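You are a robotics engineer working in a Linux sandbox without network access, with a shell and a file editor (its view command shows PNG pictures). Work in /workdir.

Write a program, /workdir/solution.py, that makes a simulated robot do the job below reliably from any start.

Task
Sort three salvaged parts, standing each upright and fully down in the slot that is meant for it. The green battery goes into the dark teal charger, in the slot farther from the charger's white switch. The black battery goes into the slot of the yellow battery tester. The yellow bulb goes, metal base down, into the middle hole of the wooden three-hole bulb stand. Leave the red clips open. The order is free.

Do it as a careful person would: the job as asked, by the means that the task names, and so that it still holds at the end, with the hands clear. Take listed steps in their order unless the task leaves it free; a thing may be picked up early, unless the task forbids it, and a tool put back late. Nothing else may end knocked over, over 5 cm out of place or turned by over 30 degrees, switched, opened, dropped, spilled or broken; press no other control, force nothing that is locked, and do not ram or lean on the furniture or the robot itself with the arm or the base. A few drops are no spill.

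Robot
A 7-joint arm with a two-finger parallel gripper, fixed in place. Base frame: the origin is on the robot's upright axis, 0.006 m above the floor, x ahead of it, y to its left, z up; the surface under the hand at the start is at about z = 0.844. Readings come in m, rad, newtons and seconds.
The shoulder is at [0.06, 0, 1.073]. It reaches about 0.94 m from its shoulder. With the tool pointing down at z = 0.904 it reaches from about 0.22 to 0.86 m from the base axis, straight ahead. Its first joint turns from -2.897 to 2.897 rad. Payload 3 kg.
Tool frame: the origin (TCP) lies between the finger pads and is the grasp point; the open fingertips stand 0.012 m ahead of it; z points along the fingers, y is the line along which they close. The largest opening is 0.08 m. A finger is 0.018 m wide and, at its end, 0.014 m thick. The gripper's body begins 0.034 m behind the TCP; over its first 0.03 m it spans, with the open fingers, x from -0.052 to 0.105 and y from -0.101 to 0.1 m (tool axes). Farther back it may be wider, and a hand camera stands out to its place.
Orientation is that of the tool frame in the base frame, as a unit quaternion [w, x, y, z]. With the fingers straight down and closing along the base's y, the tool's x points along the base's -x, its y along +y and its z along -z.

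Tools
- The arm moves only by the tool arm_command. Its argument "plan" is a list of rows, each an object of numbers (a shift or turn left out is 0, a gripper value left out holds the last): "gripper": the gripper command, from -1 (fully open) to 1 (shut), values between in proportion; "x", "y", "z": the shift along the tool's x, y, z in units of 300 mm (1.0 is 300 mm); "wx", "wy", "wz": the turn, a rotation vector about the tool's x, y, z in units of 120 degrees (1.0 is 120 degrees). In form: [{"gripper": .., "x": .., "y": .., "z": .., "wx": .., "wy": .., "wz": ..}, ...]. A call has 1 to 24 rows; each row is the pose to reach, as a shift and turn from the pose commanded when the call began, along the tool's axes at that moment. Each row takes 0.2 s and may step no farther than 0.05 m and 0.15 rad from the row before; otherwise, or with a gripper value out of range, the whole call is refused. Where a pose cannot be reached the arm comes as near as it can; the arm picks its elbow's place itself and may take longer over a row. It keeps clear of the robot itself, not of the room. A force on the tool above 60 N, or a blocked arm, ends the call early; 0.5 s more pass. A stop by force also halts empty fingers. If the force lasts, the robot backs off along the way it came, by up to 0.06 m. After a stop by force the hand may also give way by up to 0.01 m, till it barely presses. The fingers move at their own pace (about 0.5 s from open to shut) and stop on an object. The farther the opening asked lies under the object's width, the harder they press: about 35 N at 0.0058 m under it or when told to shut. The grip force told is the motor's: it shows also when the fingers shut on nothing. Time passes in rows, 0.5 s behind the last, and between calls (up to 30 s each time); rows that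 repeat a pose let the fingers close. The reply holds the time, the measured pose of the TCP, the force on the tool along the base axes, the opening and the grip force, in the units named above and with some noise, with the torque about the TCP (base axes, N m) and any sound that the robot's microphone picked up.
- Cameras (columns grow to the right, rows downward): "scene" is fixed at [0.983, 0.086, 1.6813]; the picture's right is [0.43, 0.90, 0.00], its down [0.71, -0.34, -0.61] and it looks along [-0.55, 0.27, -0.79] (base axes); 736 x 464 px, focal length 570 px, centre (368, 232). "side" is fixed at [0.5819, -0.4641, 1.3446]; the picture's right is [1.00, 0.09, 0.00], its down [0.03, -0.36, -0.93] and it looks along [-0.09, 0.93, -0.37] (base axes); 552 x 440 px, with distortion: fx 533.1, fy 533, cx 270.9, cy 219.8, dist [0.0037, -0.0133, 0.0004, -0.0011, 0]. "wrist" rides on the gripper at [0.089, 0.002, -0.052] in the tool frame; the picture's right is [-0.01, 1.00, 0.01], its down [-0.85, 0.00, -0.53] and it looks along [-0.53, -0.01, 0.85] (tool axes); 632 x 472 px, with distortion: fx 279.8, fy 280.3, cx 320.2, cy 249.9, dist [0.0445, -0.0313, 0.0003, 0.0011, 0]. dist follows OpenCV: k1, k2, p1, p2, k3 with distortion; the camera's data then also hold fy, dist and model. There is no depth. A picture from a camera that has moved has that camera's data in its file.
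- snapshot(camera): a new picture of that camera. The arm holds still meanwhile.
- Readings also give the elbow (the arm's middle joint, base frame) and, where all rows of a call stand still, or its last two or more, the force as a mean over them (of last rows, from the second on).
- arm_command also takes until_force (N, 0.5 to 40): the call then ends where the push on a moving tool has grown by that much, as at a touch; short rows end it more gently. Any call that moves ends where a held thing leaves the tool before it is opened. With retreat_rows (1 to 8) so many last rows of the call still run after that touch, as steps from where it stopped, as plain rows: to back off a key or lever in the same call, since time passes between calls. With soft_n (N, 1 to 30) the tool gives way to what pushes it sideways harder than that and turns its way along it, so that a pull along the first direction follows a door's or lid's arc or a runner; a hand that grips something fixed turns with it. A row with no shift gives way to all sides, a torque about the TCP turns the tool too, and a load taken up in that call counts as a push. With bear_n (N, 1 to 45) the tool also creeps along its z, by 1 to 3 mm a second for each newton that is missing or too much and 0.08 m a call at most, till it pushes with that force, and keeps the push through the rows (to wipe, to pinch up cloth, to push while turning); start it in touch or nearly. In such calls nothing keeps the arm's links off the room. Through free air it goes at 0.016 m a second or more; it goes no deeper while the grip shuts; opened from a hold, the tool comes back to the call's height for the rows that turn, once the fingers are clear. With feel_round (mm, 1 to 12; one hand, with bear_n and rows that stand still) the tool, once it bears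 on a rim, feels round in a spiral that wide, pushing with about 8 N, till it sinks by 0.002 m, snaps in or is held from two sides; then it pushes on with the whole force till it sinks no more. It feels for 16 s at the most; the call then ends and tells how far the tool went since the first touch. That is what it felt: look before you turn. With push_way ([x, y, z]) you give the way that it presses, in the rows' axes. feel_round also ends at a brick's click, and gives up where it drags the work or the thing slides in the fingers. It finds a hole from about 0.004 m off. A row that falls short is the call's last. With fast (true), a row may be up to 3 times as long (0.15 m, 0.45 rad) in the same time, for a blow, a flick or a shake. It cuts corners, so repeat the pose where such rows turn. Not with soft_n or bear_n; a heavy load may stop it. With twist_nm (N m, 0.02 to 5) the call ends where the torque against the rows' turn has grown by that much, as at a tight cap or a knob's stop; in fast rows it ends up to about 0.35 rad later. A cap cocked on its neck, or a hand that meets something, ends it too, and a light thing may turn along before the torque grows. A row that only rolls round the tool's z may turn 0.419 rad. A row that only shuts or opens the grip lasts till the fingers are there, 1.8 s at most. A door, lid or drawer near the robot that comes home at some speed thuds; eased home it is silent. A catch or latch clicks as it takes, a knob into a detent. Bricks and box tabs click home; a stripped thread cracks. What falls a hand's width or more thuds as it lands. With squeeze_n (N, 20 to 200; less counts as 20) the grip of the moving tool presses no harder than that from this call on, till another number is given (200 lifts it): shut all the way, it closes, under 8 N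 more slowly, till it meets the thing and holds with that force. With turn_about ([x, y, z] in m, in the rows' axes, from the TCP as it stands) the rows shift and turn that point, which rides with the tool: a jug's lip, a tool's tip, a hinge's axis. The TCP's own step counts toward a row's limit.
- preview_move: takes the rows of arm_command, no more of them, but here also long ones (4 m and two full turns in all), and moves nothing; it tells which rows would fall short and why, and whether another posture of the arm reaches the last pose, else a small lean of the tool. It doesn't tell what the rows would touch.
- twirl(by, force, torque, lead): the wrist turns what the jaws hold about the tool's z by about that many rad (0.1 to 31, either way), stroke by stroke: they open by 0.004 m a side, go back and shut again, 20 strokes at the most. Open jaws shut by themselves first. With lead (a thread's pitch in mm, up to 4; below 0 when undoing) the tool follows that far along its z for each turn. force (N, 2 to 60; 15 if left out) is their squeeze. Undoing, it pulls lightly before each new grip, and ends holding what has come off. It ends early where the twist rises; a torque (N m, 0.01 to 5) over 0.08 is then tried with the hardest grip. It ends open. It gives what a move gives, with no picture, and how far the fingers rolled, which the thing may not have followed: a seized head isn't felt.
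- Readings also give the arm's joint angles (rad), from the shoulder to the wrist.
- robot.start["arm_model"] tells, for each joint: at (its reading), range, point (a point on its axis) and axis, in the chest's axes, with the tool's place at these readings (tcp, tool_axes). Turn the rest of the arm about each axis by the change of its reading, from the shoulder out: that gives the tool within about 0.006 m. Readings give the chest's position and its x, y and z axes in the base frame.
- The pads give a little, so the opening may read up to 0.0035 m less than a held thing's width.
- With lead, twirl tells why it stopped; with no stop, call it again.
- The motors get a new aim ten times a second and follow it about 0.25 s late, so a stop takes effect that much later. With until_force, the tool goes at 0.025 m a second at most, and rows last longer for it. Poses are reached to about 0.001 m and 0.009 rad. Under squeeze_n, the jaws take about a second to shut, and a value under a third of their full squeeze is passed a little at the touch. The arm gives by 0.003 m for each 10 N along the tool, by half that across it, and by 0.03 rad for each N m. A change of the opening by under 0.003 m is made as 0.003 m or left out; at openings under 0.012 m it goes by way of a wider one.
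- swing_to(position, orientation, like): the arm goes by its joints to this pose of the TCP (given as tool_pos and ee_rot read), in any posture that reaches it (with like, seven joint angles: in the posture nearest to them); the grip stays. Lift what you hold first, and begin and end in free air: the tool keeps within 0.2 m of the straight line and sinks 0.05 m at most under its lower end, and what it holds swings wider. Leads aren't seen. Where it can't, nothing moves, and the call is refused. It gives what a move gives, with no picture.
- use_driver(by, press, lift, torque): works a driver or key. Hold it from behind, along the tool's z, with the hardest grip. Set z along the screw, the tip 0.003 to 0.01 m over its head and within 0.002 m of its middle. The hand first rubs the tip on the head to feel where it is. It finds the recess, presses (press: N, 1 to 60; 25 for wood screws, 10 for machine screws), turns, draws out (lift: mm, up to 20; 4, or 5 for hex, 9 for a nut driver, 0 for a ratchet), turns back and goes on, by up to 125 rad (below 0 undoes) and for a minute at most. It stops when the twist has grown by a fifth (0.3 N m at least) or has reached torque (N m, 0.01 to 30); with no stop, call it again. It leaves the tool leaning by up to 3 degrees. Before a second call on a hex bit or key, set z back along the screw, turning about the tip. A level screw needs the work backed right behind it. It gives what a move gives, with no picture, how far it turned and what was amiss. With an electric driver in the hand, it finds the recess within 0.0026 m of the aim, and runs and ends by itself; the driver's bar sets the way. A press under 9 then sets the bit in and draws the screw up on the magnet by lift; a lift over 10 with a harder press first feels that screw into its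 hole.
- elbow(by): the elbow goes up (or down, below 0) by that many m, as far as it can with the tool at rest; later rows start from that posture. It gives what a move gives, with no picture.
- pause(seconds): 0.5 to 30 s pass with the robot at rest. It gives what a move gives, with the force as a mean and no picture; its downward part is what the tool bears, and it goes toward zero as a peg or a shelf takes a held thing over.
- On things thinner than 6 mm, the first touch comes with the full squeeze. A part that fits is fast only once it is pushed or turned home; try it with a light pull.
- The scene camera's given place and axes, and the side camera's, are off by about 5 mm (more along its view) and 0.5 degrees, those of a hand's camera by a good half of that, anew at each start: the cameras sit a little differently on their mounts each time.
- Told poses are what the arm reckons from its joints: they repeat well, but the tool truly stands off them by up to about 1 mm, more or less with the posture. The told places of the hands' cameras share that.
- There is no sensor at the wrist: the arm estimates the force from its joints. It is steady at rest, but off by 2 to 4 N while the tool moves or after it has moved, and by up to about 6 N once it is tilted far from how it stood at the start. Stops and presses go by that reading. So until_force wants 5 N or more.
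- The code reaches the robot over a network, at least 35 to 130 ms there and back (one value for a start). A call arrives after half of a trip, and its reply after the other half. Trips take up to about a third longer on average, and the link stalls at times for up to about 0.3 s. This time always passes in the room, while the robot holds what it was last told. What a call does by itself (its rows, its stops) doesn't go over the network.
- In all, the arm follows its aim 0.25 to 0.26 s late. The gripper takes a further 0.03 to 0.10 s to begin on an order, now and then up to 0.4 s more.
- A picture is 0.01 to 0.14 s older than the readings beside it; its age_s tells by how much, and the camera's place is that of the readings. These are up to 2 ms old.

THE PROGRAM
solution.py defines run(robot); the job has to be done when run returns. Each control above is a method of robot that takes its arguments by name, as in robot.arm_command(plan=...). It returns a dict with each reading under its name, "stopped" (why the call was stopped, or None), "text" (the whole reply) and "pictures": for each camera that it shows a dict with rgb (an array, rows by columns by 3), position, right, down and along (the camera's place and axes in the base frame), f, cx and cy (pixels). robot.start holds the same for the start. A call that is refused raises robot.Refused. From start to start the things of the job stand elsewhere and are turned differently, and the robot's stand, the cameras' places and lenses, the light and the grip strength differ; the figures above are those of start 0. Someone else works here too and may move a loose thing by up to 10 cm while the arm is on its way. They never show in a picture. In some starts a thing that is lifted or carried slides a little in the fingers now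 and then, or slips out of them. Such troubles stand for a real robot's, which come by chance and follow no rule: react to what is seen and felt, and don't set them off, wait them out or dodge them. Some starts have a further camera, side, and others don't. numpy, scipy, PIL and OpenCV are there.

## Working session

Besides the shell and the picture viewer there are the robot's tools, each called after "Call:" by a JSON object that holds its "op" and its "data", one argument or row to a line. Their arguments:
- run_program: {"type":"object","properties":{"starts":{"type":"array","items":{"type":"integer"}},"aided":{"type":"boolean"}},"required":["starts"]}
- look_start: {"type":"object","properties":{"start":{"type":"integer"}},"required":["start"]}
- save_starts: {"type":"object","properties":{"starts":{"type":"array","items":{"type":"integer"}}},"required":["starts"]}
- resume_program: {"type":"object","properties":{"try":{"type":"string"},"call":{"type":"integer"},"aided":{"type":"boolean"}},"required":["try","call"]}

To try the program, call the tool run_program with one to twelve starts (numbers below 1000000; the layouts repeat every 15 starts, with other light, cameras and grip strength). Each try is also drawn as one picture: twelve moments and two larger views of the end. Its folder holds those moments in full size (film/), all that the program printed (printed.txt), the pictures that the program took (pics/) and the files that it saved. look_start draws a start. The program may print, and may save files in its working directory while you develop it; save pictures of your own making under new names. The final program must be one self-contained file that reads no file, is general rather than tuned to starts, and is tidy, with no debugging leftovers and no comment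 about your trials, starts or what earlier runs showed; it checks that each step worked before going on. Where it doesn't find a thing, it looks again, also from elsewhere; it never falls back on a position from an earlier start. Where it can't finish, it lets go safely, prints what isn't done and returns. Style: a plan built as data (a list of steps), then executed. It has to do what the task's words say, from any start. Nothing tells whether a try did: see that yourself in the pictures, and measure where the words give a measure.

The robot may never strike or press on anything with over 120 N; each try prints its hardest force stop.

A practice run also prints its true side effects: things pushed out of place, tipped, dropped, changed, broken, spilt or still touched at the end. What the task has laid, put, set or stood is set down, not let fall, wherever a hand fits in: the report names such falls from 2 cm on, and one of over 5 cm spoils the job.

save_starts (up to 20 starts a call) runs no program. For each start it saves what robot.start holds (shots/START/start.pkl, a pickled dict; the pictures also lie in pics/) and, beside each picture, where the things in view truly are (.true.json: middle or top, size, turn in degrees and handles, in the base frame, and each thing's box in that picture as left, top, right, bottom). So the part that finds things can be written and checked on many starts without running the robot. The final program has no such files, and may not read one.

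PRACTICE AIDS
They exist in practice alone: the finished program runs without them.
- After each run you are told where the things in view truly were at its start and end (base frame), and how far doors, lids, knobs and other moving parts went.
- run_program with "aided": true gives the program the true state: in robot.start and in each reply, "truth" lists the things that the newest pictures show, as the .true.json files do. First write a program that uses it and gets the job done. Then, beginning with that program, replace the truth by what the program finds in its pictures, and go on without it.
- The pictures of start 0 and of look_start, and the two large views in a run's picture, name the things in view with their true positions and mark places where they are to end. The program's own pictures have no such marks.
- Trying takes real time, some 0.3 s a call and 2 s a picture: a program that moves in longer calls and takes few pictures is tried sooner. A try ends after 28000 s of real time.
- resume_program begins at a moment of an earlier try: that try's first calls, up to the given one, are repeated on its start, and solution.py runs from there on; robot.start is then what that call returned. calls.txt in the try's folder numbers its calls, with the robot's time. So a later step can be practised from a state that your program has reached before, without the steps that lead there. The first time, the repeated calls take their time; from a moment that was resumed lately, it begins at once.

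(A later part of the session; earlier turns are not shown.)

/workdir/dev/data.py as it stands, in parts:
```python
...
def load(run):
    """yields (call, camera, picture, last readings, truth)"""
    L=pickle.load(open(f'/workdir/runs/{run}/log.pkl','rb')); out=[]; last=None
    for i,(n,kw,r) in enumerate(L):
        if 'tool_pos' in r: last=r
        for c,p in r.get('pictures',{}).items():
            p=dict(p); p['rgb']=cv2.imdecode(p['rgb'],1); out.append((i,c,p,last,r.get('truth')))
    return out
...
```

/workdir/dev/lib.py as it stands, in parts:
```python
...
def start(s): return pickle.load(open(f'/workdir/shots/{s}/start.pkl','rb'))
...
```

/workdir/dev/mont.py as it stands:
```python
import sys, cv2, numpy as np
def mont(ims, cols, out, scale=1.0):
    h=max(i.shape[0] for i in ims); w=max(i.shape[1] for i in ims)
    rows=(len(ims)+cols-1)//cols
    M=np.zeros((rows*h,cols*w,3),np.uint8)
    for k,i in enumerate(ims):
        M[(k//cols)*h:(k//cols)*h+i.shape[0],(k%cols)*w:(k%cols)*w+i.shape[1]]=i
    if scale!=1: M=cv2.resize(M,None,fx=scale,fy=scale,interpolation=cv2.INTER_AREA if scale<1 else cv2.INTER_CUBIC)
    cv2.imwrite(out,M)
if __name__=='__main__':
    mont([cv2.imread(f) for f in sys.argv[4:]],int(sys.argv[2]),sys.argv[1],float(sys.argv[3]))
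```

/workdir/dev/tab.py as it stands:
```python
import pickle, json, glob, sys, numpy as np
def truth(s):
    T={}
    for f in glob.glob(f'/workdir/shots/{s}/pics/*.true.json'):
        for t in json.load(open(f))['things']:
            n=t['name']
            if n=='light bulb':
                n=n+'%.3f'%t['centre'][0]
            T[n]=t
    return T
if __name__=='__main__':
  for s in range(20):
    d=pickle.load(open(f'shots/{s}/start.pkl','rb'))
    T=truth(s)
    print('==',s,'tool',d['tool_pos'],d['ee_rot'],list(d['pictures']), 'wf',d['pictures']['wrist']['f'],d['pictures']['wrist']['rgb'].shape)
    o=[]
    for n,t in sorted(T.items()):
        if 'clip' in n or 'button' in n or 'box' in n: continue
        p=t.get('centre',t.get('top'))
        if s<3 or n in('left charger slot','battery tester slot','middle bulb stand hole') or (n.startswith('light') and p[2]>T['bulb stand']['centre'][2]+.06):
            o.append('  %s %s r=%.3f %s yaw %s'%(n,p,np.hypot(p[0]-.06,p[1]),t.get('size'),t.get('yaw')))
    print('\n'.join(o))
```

```bash
cd /workdir/dev; cat dims.py; cat dims.json; cat t4.py
```

```text
from data import *
import json,os
PIXEL_SHIFT=float(os.environ.get('PS',0))
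exec(code('a_head','b_arm','c_view','d_edges'))
D0=dict(fx=8.8,fy=9.3,fy2=9.3,ftip=9.2,fback=-5.5,fxl=-8.2,fyl=8.2,fyl2=9.2,fo=14.3,fo2=13.5,
  cl=-15.5,cr=60,cf=-59,cb=-34,cdz=0.3,ci=9,co=12,ch=22,c2=40,cbr=5,sl=86,sr=104,sz=7,
  tw=33,tf=-53,tb=-27,tdz=.3,to=12,th=22,bw=16,bf=-85,bb=-67,bz=3,tbr=5,
  hi=15,ho=18,hh=22,hp=37.5,hpz=-1, br=7,bh=49,bcap=39,bn=2.6,bnz=50.5, ur=30,uz=76,n1=14,n2=15,n3=20,n4=26)
if os.path.exists('dims.json'): D0.update(json.load(open('dims.json')))
class d: pass
def setd(D):
    for k,v in D.items(): setattr(d,k,v*1e-3)
def seg(*a): return straight_edge(*a)
def rect(l,r,f,b,z,c,n,m): return np.vstack([seg((l,f,z),(r,f,z),(0,-1,0),c,n),seg((l,b,z),(r,b,z),(0,1,0),c,n),seg((l,f,z),(l,b,z),(-1,0,0),c,m),seg((r,f,z),(r,b,z),(1,0,0),c,m)])
def fingers(eye,v):
    E=np.vstack([seg((d.fx,d.fy,d.fback),(d.fx,d.fy2,d.ftip),(0,1,0),LIGHTER,10),seg((d.fx,.002,d.ftip),(d.fx,d.fy,d.ftip),(0,0,1),LIGHTER,8),
      seg((d.fxl,d.fyl,d.fback),(d.fx,d.fyl2,d.fback),(0,1,0),LIGHTER,10),seg((d.fxl,.001,d.fback),(d.fxl,d.fyl,d.fback),(-1,0,0),LIGHTER,8),
      seg((d.fx,d.fo2,d.fback),(d.fx,d.fo,d.ftip),(0,1,0),ANY,8),seg((d.fx,.002,d.fback),(d.fx,d.fy,d.fback),(0,0,-1),ANY,5)])
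    E[:,1]+=v.opening/2; return np.vstack([E,E*[1,-1,1,1,-1,1,1,-1,1,1,1,1]])
RED=unit(np.array([1.,0,-1]))
def collar(x,ri,ro,h,br,eye,inner,outer):
    e=eye-[x,0,0]; E=[ring_edges([0,0,h],ro,outer),outline_edges(np.linspace(.004,.018,5),ro,0,e,outer)[:10*(np.hypot(*e[:2])>.35*e[2])]]
    if inner is not None: E.append(ring_edges([0,0,h],ri,inner))
    if br and np.hypot(*e[:2])<.13*e[2]: E.append(ring_edges([0,0,0],br,-RED,16))
    E=np.vstack(E); E[:,0]+=x; return E
def charger(eye,v): return np.vstack([rect(d.cl,d.cr,d.cf,d.cb,d.cdz,DARKER,18,8),collar(0,d.ci,d.co,d.ch,d.cbr,eye,LIGHTER,ANY),collar(d.c2,d.ci,d.co,d.ch,d.cbr,eye,LIGHTER,ANY)])
def tester(eye,v):
    top=ring_edges([0,0,d.th],d.to,RED); foot=ring_edges([0,0,0],d.to,RED); f=facing(ring_edges([0,0,0],.012,RED),eye)
    return np.vstack([rect(-d.tw,d.tw,d.tf,d.tb,d.tdz,RED,16,8),top[~f],foot[f],outline_edges(np.linspace(.004,.018,5),d.to,0,eye,RED)[:10*(np.hypot(*eye[:2])>.35*eye[2])]])
def stand(eye,v): return np.vstack([collar(0,d.hi,d.ho,d.hh,0,eye,LIGHTER,DARKER)]+[seg((-.09,s*d.hp,d.hpz),(.09,s*d.hp,d.hpz),(0,s,0),ANY,24) for s in(1,-1)])
def battery(eye,v):
    f=facing(ring_edges([0,0,0],.007,ANY),eye)
    return np.vstack([outline_edges(np.linspace(.003,.046,14),d.br,0,eye),ring_edges([0,0,d.bh],d.br,ANY),ring_edges([0,0,0],d.br,ANY)[f],ring_edges([0,0,d.bcap],d.br,ANY)[f]])
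def bulb(eye,v):
    b=ball_edges(np.array([0,0,d.uz]),d.ur,eye)[ball_edges(np.array([0,0,.076]),.03,eye)[:,2]>.066]; return b
def build(run):
    A=load(run); T={t['name']:t for t in A[0][4][::-1]}; M=Mount(); V=[]
    for i,c,p,l,t in A:
        if c=='wrist':
            v=View(p,Pose(*toolpose(l)),l['gripper_width']); v.i=i; v.grip=l['gripper_force']; v.T={x['name']:x for x in t[::-1]}; V.append(v)
    M.views=V; fr=lambda n:Pose(np.array(T[n]['top']),turn(UP*np.radians(T[n]['yaw'])))
    clip=np.vstack([slab([-.004,.0185,0],[.008,0,0],[0,0,.053],.005,.006),slab([-.004,.0185,.053],[.008,0,0],[0,.006,.031],.006,.006)])
    C,Te,S=fr('left charger slot'),fr('battery tester slot'),fr('middle bulb stand hole')
    two=np.vstack([np.vstack([beads([x,0,.01],[x,0,.06],.019,.01),[x,0,.076,.032]]) for x in(-.066,.066)])
    scr=np.vstack([placed(np.vstack([clip,clip+[.04,0,0,0]]),C),placed(clip,Te),placed(two,S)])
    near=lambda P,r,W:[v for v in W if np.linalg.norm(v.camera.p-P.p)<r and v.shows(v.project(P.p),30) and unit(v.camera.p-P.p)[2]>.55]
    F={'fingers':Fit(fingers,Pose(np.zeros(3),np.eye(3)),[0]*6,[v for v in V if v.grip<5],rides=True)}
    for n,e,P in(('left charger slot',charger,C),('battery tester slot',tester,Te),('middle bulb stand hole',stand,S)):
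        F[n]=Fit(e,P,[.005,.005,.005,0,0,.1],near(P,.36,[v for v in V if n in v.T and v.T[n]['top']==T[n]['top'] and not(v.grip>5 and v.opening>.05)]),scr,weight=.6)
    for n,e,h in(('rechargeable battery',battery,.0252),('alkaline battery',battery,.0252),('light bulb',bulb,.053)):
        P=Pose(np.array(T[n]['centre'])-h*UP,np.eye(3))
        F[n]=Fit(e,P,[.005,.005,.005,0,0,0],near(P,.3,[v for v in V if n in v.T and v.T[n]['centre']==T[n]['centre'] and v.grip<5]),scr,weight=.6)
    return M,F
if __name__=='__main__':
  D=dict(D0); setd(D); keys=list(D)
  runs=['005_start0']+['006_start%d'%s for s in(1,2,3,4,8,9,10,12)]
  for it in range(int(sys.argv[1])):
    H=np.eye(len(keys))*1.; g=np.zeros(len(keys))
    for run in runs:
        setd(D); M,F=build(run); fits=list(F.values())
        adjust([F['fingers']],(12,3),M); 
        for v in M.views: v.told=v.camera
        m0=M.error.copy(); adjust(fits,(3,0,0),M)
        rows=[]; n0=6+sum(f.free.sum() for f in fits); col=6
        for f in fits:
            for (v,pts,nrm,found,trust),(miss,_) in zip(f.sights,f.misses()):
                P=f.pose_in(v); eye=(v.camera.p-P.p)@P.R; setd(D); E=f.edges(eye,v)[:,:3]
                idx=np.linalg.norm(pts[:,None]-E,axis=2).argmin(1); X=pts@P.R.T+P.p; u=v.project(X)
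                G=np.stack([((v.project(X+1e-5*e)-u)*nrm).sum(1)/1e-5 for e in np.eye(3)],1)
                J=np.zeros((len(pts),n0+len(keys)))
                J[:,:3]=-G@v.camera.R*1e-3; J[:,3:6]=-np.cross(X-v.camera.p,G)@v.camera.R*1e-3
                J[:,col:col+f.free.sum()]=np.c_[G,np.cross(X-P.p,G)][:,f.free]*1e-3
                for k,key in enumerate(keys):
                    if key not in f.edges.__code__.co_names: continue
                    setd({**D,key:D[key]+.01}); E2=f.edges(eye,v)[:,:3]
                    if E2.shape==E.shape: J[:,n0+k]=(((E2-E)[idx]@P.R.T)*G).sum(1)/.01
                w=f.weight*np.sqrt(trust/(1+(miss/.6)**2)); rows.append((J*w[:,None],miss*w))
            col+=f.free.sum()
        J=np.vstack([r[0] for r in rows]); r=np.concatenate([r[1] for r in rows]); A=J.T@J; b=J.T@r
        A[np.arange(n0),np.arange(n0)]+=.02; Sx=A[n0:,:n0]@np.linalg.inv(A[:n0,:n0]); H+=A[n0:,n0:]-Sx@A[:n0,n0:]; g+=b[n0:]-Sx@b[:n0]
        if it==int(sys.argv[1])-1:
            print(run,'mount',(m0+M.error)*1e3,'sup',[round(float(f.support()),2) for f in fits]); print('   ',*[((f.pose.p-f.guess.p)*1e3).round(1) for f in fits[1:]],flush=True)
    for k,x in zip(keys,-np.linalg.solve(H,g)): D[k]=round(D[k]+float(x),2)
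  print(D); json.dump(D,open('dims.json','w'))
{"fx": 8.91, "fy": 9.35, "fy2": 9.26, "ftip": 9.38, "fback": -5.67, "fxl": -8.35, "fyl": 8.21, "fyl2": 8.35, "fo": 14.19, "fo2": 14.18, "cl": -14.66, "cr": 60.63, "cf": -58.06, "cb": -33.86, "cdz": 0.38, "ci": 9.32, "co": 11.63, "ch": 21.77, "c2": 39.99, "cbr": 5.83, "sl": 86.0, "sr": 104.0, "sz": 7.0, "tw": 31.08, "tf": -53.0, "tb": -26.85, "tdz": 0.38, "to": 11.53, "th": 21.57, "bw": 16.0, "bf": -85.0, "bb": -67.0, "bz": 3.0, "tbr": 5.0, "hi": 15.37, "ho": 17.94, "hh": 22.03, "hp": 37.34, "hpz": -0.98, "br": 6.81, "bh": 48.08, "bcap": 37.13, "bn": 2.6, "bnz": 50.5, "ur": 29.79, "uz": 76.13, "n1": 14.0, "n2": 15.0, "n3": 20.0, "n4": 26.0}from dims import *
setd(D0); M,F=build('006_start2'); f=F['fingers']
adjust([f],(12,3),M); print(M.error*1e3,f.support()); ims=[overlay(f,0,600),overlay(f,4,600)]
adjust([f],(22,6,3,0),M); print(M.error*1e3,f.support())
mont([i[170:430] for i in ims],2,'m1.png')
```

View /workdir/start0/pics/000_scene.png

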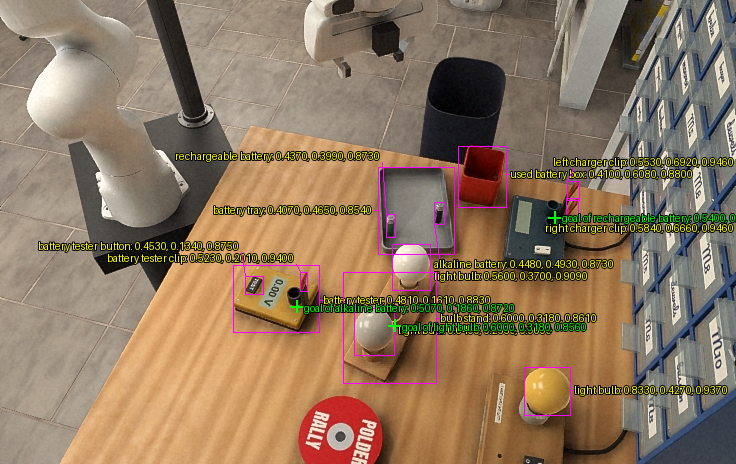

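```bash
cd /workdir/dev; python3 - <<'E'
from lib import *
ims=[start(s)['pictures']['scene']['rgb'][...,::-1] for s in range(15,30)]
ims=[cv2.resize(i,(480,int(480*i.shape[0]/i.shape[1])),interpolation=cv2.INTER_AREA) for i in ims]
mont(ims,4,'m1.png')
ims=[start(s)['pictures']['wrist']['rgb'][...,::-1] for s in range(15,30)]
ims=[cv2.resize(i,(400,int(400*i.shape[0]/i.shape[1])),interpolation=cv2.INTER_AREA) for i in ims]
mont(ims,4,'m2.png')
for s in range(15,30):
    S=start(s); print(s,S['tool_pos'],S['ee_rot'],[ (c,p['rgb'].shape[:2],round(p['f'])) for c,p in S['pictures'].items()])
E
```

```text
15 [0.399, 0.094, 1.1738] [0.0, 0.001, 1.0, 0.0] [('scene', (464, 736), 637), ('wrist', (472, 632), 253), ('side', (440, 552), 517)]
16 [0.4623, -0.018, 1.1906] [0.001, -0.001, 1.0, 0.0] [('scene', (464, 736), 598), ('wrist', (472, 632), 220), ('side', (440, 552), 571)]
17 [0.3881, 0.3564, 1.123] [0.0, 0.0, 1.0, 0.0] [('scene', (464, 736), 595), ('wrist', (472, 632), 257), ('side', (440, 552), 573)]
18 [0.2614, -0.3165, 1.1823] [-0.001, 0.0, 1.0, 0.001] [('scene', (464, 736), 637), ('wrist', (472, 632), 225), ('side', (440, 552), 440)]
19 [0.5034, -0.2239, 1.1681] [0.0, 0.001, 1.0, 0.0] [('scene', (464, 736), 590), ('wrist', (472, 632), 242), ('side', (440, 552), 495)]
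20 [0.4671, -0.0404, 1.1339] [-0.001, -0.001, 1.0, 0.0] [('scene', (464, 736), 619), ('wrist', (472, 632), 273), ('side', (440, 552), 598)]
21 [0.421, -0.143, 1.098] [0.001, 0.0, 1.0, 0.0] [('scene', (464, 736), 637), ('wrist', (472, 632), 237), ('side', (440, 552), 610)]
22 [0.4926, -0.1441, 1.1579] [0.0, 0.0, 1.0, 0.0] [('scene', (464, 736), 637), ('wrist', (472, 632), 212), ('side', (440, 552), 442)]
23 [0.3622, 0.1518, 1.1395] [0.0, 0.001, 1.0, 0.0] [('scene', (464, 736), 597), ('wrist', (472, 632), 232), ('side', (440, 552), 616)]
24 [0.4076, 0.2007, 1.1404] [0.0, 0.0, 1.0, 0.0] [('scene', (464, 736), 568), ('wrist', (472, 632), 289), ('side', (440, 552), 536)]
25 [0.2969, -0.4214, 1.179] [0.0, 0.0, 1.0, 0.0] [('scene', (464, 736), 637), ('wrist', (472, 632), 266), ('side', (440, 552), 610)]
26 [0.4585, -0.2546, 1.1063] [0.0, -0.001, 1.0, 0.001] [('scene', (464, 736), 532), ('wrist', (472, 632), 238), ('side', (440, 552), 472)]
27 [0.4451, -0.1153, 1.166] [0.0, -0.001, 1.0, 0.0] [('scene', (464, 736), 637), ('wrist', (472, 632), 254), ('side', (440, 552), 610)]
28 [0.4154, -0.048, 1.1993] [0.0, 0.0, 1.0, 0.0] [('scene', (464, 736), 601), ('wrist', (472, 632), 249), ('side', (440, 552), 568)]
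29 [0.3909, 0.1551, 1.1056] [-0.001, 0.002, 1.0, 0.001] [('scene', (464, 736), 637), ('wrist', (472, 632), 254), ('side', (440, 552), 545)]
```

View /workdir/dev/m1.png

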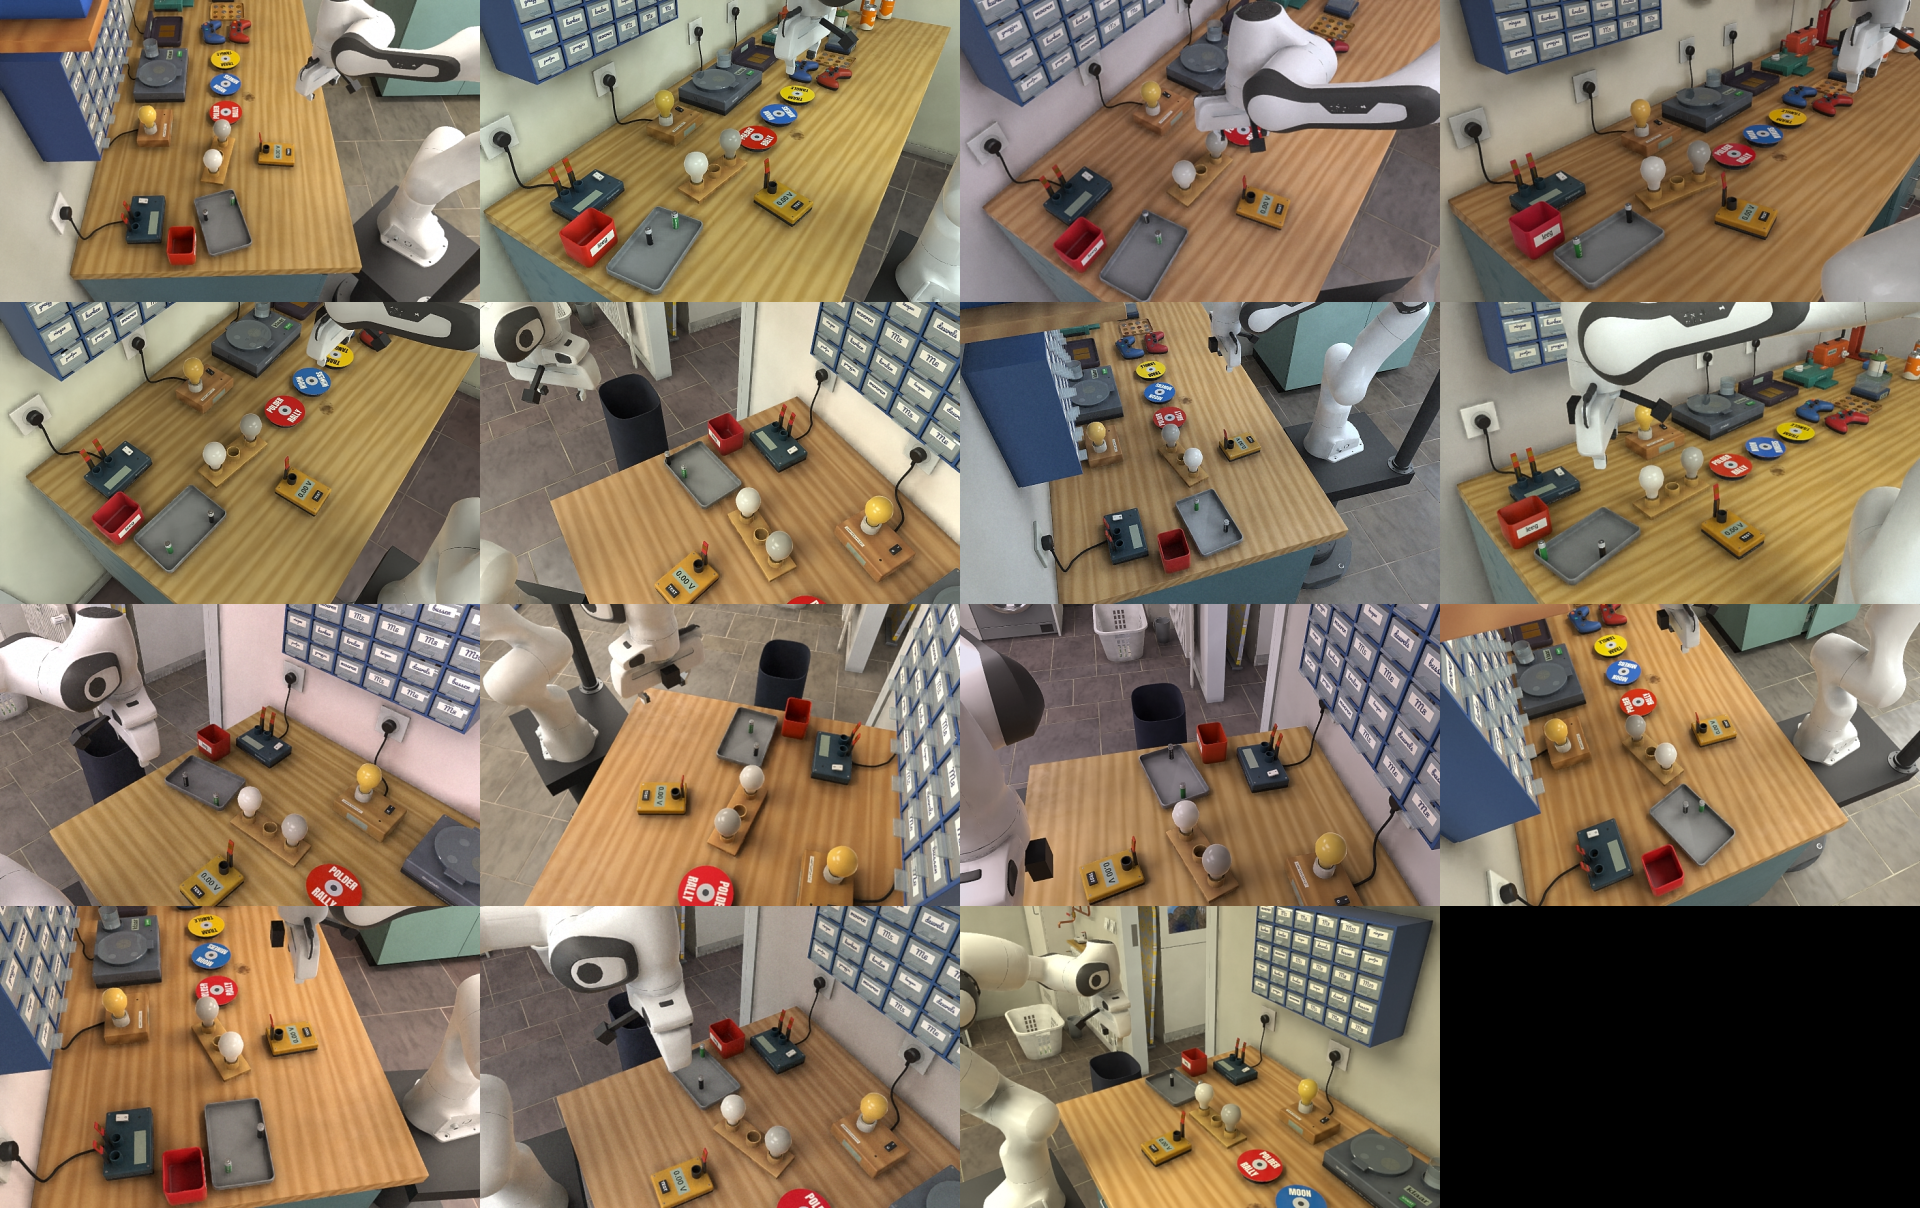

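View /workdir/dev/m2.png

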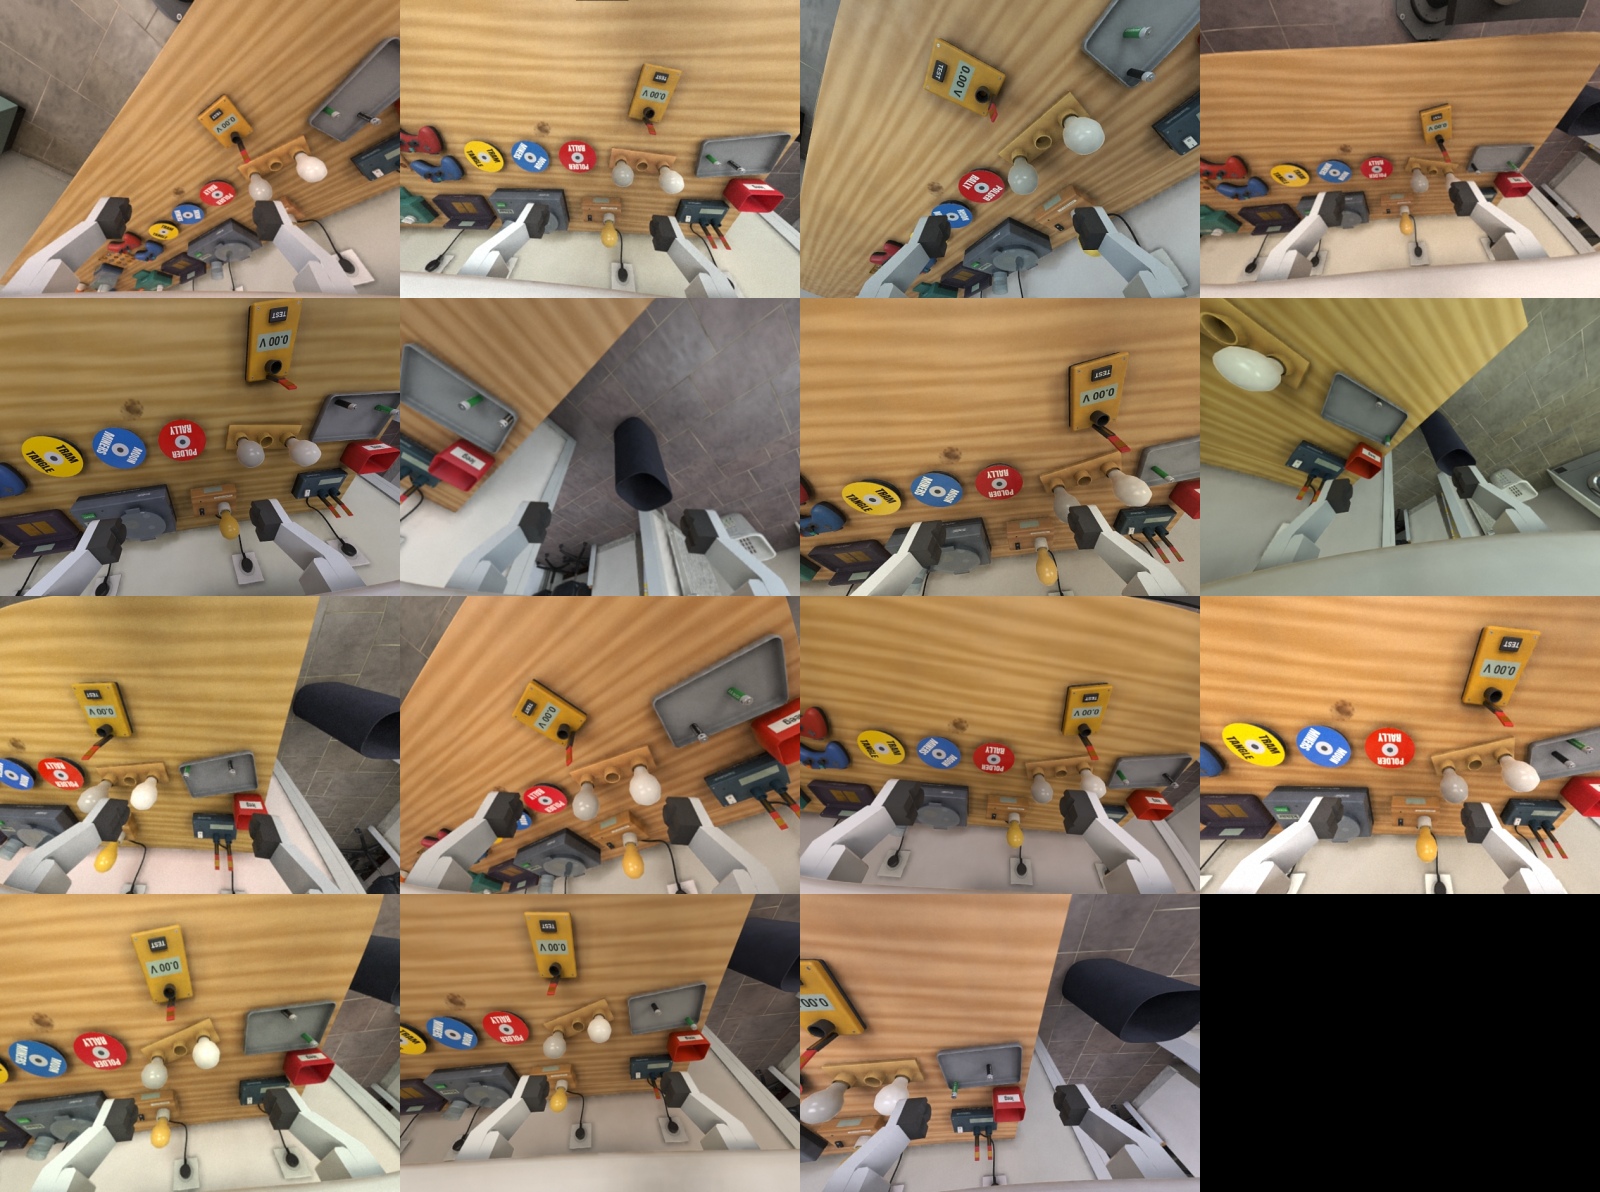

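```bash
J=/tmp/bash_jobs.1000/bda1ce1b6c76; for i in $(seq 1 50); do [ -f $J/rc ] && break; sleep 10; done; cat $J/stdout $J/stderr
```

```text
('charger', 'scene') hit 40 / 40 good [0.5332 0.6216 0.73  ] bad [] t 1.7 err 0.010
('charger', 'side') hit 21 / 40 good [0.5387 0.5587 0.5915] bad [(0.65, 39), (0.63, 2), (0.62, 22), (0.61, 18)] t 1.7 err 0.036
('charger', 'wrist') hit 23 / 40 good [0.5247 0.5507 0.6632] bad [(0.59, 2), (0.58, 30), (0.57, 17), (0.56, 6)] t 1.6 err 0.019
('red box', 'scene') hit 25 / 25 good [0.663  0.7012 0.7455] bad [] t 1.7 err 0.013
('red box', 'side') hit 17 / 25 good [0.5427 0.6051 0.7056] bad [(0.76, 38), (0.75, 39), (0.72, 12), (0.71, 4)] t 1.7 err 0.023
('red box', 'wrist') hit 18 / 25 good [0.6532 0.6746 0.7368] bad [(0.62, 15), (0.61, 26), (0.53, 24), (0.5, 30)] t 1.6 err 0.018
('tester', 'scene') hit 40 / 40 good [0.5554 0.6125 0.7041] bad [] t 1.7 err 0.012
('tester', 'side') hit 35 / 40 good [0.4539 0.483  0.5953] bad [(0.7, 31), (0.47, 21), (0.46, 27), (0.45, 29)] t 1.7 err 0.017
('tester', 'wrist') hit 32 / 40 good [0.5532 0.654  0.7791] bad [(0.52, 32), (0.47, 2), (0.39, 37), (0.39, 22)] t 1.6 err 0.007
('tray', 'scene') hit 14 / 34 good [0.6023 0.6081 0.6893] bad [(0.72, 34), (0.65, 12), (0.65, 10), (0.64, 8)] t 1.9 err 0.232
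('tray', 'side') hit 4 / 34 good [0.5422 0.5586 0.6089] bad [(0.72, 16), (0.64, 13), (0.63, 30), (0.63, 24)] t 1.9 err 0.247
('tray', 'wrist') hit 26 / 34 good [0.519  0.5804 0.6749] bad [(0.6, 8), (0.59, 30), (0.55, 13), (0.53, 25)] t 1.7 err 0.006
('w', 'scene') hit 80 / 40 good [0.7447 0.8677 0.9269] bad [(0.88, 30), (0.8, 31), (0.8, 27), (0.78, 7)] t 0.5 err 0.008
('w', 'side') hit 68 / 40 good [0.6666 0.7757 0.8513] bad [(0.87, 31), (0.86, 32), (0.85, 30), (0.85, 8)] t 0.5 err 0.013
('w', 'wrist') hit 66 / 40 good [0.5056 0.7586 0.9141] bad [(0.66, 26), (0.64, 19), (0.63, 23), (0.62, 33)] t 0.8 err 0.006
('y', 'scene') hit 40 / 40 good [0.3773 0.5517 0.8716] bad [(0.76, 2), (0.75, 15), (0.75, 14), (0.74, 30)] t 0.1 err 0.011
('y', 'side') hit 53 / 40 good [0.3317 0.4219 0.7793] bad [(0.89, 34), (0.87, 20), (0.84, 33), (0.81, 25)] t 0.1 err 0.013
('y', 'wrist') hit 23 / 40 good [0.291  0.44   0.8354] bad [(0.82, 25), (0.81, 21), (0.8, 34), (0.79, 31)] t 0.2 err 0.030

real	13m22.778s
user	13m54.636s
sys	0m21.128s
```

```bash
cd /workdir/runs; for r in 005_start0 006_start{1,2,3,4,5,6,7,8,9,10,11,12} 004_start13; do echo $r $(grep inhand $r/notes.txt | sed -E 's/^\[([0-9]+)\] +inhand/\1/; s/ w .*//; s/tilt /t/; s/ +/ /g' | awk 'NR%8==1||NR%8==2||NR%8==4'); done | cut -c1-330; grep -h MOVED */notes.txt | cut -c1-150; grep -l "left the tool" */notes.txt
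```

```text
005_start0 11 [-6.1 -0.1 16.1] t0 13 [-5.4 0.7 15.5] t0 17 [-5.8 -0.1 15.9] t0 43 [-4. 0.5 16.1] t0 46 [-4.6 0.4 16.1] t1 51 [-4.3 0.8 15.6] t1 76 [ -1.1 -10.7 23.4] t0 78 [ -0.7 -11.9 23. ] t0 82 [-2.1 -9.6 26.1] t24
006_start1 11 [-5.1 0.4 16.2] t0 13 [-5.1 -0.3 15.7] t0 17 [-5.6 -0.3 15.8] t0 43 [-6.3 -0.4 16.3] t0 45 [-5.3 -0. 16.6] t0
006_start2 11 [-8. 0.3 15.8] t0 13 [-8.5 -0.4 14.8] t0 17 [-8.8 0.1 15.5] t1 43 [-5.8 -0.3 16.2] t0 45 [-5.7 -0. 16.4] t0
006_start3 11 [-5.4 0.4 16.6] t0 13 [-5.4 0.9 16.7] t0 18 [-5.2 0.1 16.9] t0 44 [-5.5 0.5 15.3] t0 48 [-5.5 0.6 16. ] t0 53 [-5.9 0. 16.2] t0
006_start4 11 [-5. 0.4 16.2] t0 13 [-5.9 0.2 15.7] t0 17 [-5.5 0.1 15.5] t0 43 [-6. -0.1 15.5] t0 45 [-6. -0. 15.5] t0
006_start5 21 [-6.5 0.2 16. ] t0 24 [-46.8 -0.4 85.8] t0
006_start6 11 [-4.5 0. 16.8] t0 14 [-38.7 -0.4 89.8] t0 28 [-10.4 -0.1 13.3] t0
006_start7 11 [-5.1 -0.3 16.3] t0 13 [-4.8 -0.5 15.5] t0 44 [-10.8 -0.1 13.9] t1
006_start8 11 [-4.9 -0.6 16.7] t1 13 [-5. -0. 16.8] t1 17 [-5. -0.1 16.9] t1 43 [-10.1 0.4 14. ] t0 45 [-10.2 0.7 14. ] t0
006_start9 11 [-5.4 -0.1 16. ] t0 13 [-5.2 -0.4 15.8] t0 17 [-4.8 -0. 16.6] t0 43 [-5.1 -0.3 15.9] t0 47 [-4.5 -0.4 16.4] t0 52 [-4.6 -0.2 16.2] t0 77 [ 0. -10.5 23.9] t1 79 [ -0.7 -10.4 23.6] t1 83 [ -0.2 -11.2 23. ] t26
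006_start10 11 [-5.3 -0.1 16.2] t0 13 [-5.3 -0.3 15.9] t0 17 [-5.9 0.3 16.5] t0 43 [-4.1 -0.1 15.5] t0 46 [-5.7 0.2 15.3] t0 51 [-5.5 0.4 14.8] t0
006_start11 11 [-5. 0.4 16.1] t0 13 [-5. -0.1 15.7] t0 17 [-6.4 -0.2 17.1] t0 43 [-10.9 -0.1 13. ] t0 46 [-10.7 -0.2 13.2] t0 49 [-10.6 -0.2 13.1] t0
006_start12 11 [-4.9 -0.1 16.3] t0 13 [-5. -0.7 16.1] t0 18 [-4.4 -0.6 16.4] t0 44 [-5.3 -0.4 16.9] t0 48 [-4.7 -0.6 16.9] t1 53 [-4.8 -1.1 16.1] t1
004_start13
[63] MOVED wooden dowel [0.884, 0.475, 1.24] [0.919, 0.472, 1.24] 0 -26.0 -26.0
[69] MOVED wooden dowel [0.919, 0.472, 1.24] [0.884, 0.475, 1.24] 0 -26.0 -26.0
[89] MOVED middle bulb stand hole [0.6, 0.318, 0.856] [0.604, 0.318, 0.856] None -53.0 -53.0
[89] MOVED bulb stand [0.6, 0.318, 0.861] [0.604, 0.318, 0.861] 0 -53.0 -53.0
[92] MOVED light bulb [0.603, 0.317, 0.909] [0.606, 0.318, 0.909] 0 -31.0 -31.0
[50] MOVED alkaline battery [0.589, 0.37, 0.967] [0.589, 0.37, 0.887] 0 -31.0 -31.0
[50] MOVED wooden dowel [0.927, 0.026, 1.254] [0.95, -0.001, 1.254] 0 -71.0 -71.0
[53] MOVED wooden dowel [0.95, -0.001, 1.254] [0.927, 0.026, 1.254] 0 -71.0 -71.0
[57] MOVED wooden dowel [0.927, 0.026, 1.254] [0.95, -0.001, 1.254] 0 -71.0 -71.0
[63] MOVED wooden dowel [0.884, -0.348, 1.246] [0.903, -0.377, 1.246] 0 -79.0 -79.0
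[50] MOVED alkaline battery [0.359, 0.588, 0.963] [0.324, 0.563, 0.865] 90 -138.0 -27.0
[50] MOVED alkaline battery [0.547, 0.161, 0.959] [0.537, 0.198, 0.861] 90 81.0 179.0
[37] MOVED alkaline battery [0.559, 0.332, 0.956] [0.559, 0.331, 0.876] 0 104.0 105.0
[37] MOVED wooden dowel [0.939, -0.065, 1.242] [0.959, -0.093, 1.242] 0 -74.0 -74.0
[40] MOVED wooden dowel [0.959, -0.093, 1.242] [0.939, -0.065, 1.242] 0 -74.0 -74.0
[40] MOVED wooden dowel [0.939, -0.065, 1.242] [0.959, -0.093, 1.242] 0 -74.0 -74.0
[43] MOVED wooden dowel [0.959, -0.093, 1.242] [0.939, -0.065, 1.242] 0 -74.0 -74.0
[43] MOVED wooden dowel [0.939, -0.065, 1.242] [0.959, -0.093, 1.242] 0 -74.0 -74.0
[44] MOVED wooden dowel [0.959, -0.093, 1.242] [0.939, -0.065, 1.242] 0 -74.0 -74.0
[44] MOVED wooden dowel [0.939, -0.065, 1.242] [0.959, -0.093, 1.242] 0 -74.0 -74.0
[33] MOVED rechargeable battery [0.653, -0.171, 0.965] [0.773, -0.386, 0.915] 0 95.0 96.0
[51] MOVED alkaline battery [0.531, -0.179, 0.965] [0.523, -0.222, 0.866] 90 24.0 -16.0
[50] MOVED alkaline battery [0.514, 0.236, 0.969] [0.514, 0.237, 0.889] 0 -87.0 -87.0
[50] MOVED wooden dowel [0.917, -0.107, 1.256] [0.94, -0.133, 1.256] 0 -69.0 -69.0
[53] MOVED wooden dowel [0.94, -0.133, 1.256] [0.917, -0.107, 1.256] 0 -69.0 -69.0
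[53] MOVED wooden dowel [0.917, -0.107, 1.256] [0.94, -0.133, 1.256] 0 -69.0 -69.0
[56] MOVED wooden dowel [0.94, -0.133, 1.256] [0.917, -0.107, 1.256] 0 -69.0 -69.0
[56] MOVED wooden dowel [0.917, -0.107, 1.256] [0.94, -0.133, 1.256] 0 -69.0 -69.0
[57] MOVED wooden dowel [0.94, -0.133, 1.256] [0.917, -0.107, 1.256] 0 -69.0 -69.0
[57] MOVED wooden dowel [0.917, -0.107, 1.256] [0.94, -0.133, 1.256] 0 -69.0 -69.0
[64] MOVED wooden bead [0.843, 0.467, 1.246] [0.876, 0.458, 1.246] 0 -71.0 -71.0
[67] MOVED wooden bead [0.876, 0.458, 1.246] [0.843, 0.467, 1.246] 0 -71.0 -71.0
[67] MOVED wooden bead [0.843, 0.467, 1.246] [0.876, 0.458, 1.246] 0 -71.0 -71.0
006_start5/notes.txt
006_start6/notes.txtgrep: 004_start13/notes.txt: No such file or directory
```

```bash
cd /workdir/dev; python3 - <<'E'
from data import *
A=[a for a in load('006_start9') if a[1]=='wrist']
print([a[0] for a in A])
ims=[]
for a in A:
    im=cv2.resize(a[2]['rgb'][...,::-1],(316,236),interpolation=cv2.INTER_AREA); cv2.putText(im,str(a[0]),(5,20),0,.7,(255,255,255),2); ims.append(im)
mont(ims[1:43],6,'m1.png')
E
```

```text
[0, 2, 4, 7, 9, 11, 13, 15, 17, 20, 23, 26, 28, 30, 32, 34, 37, 39, 41, 43, 47, 49, 52, 55, 58, 60, 62, 64, 67, 70, 72, 74, 77, 79, 81, 83, 85, 87, 90, 93, 95, 97]
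```

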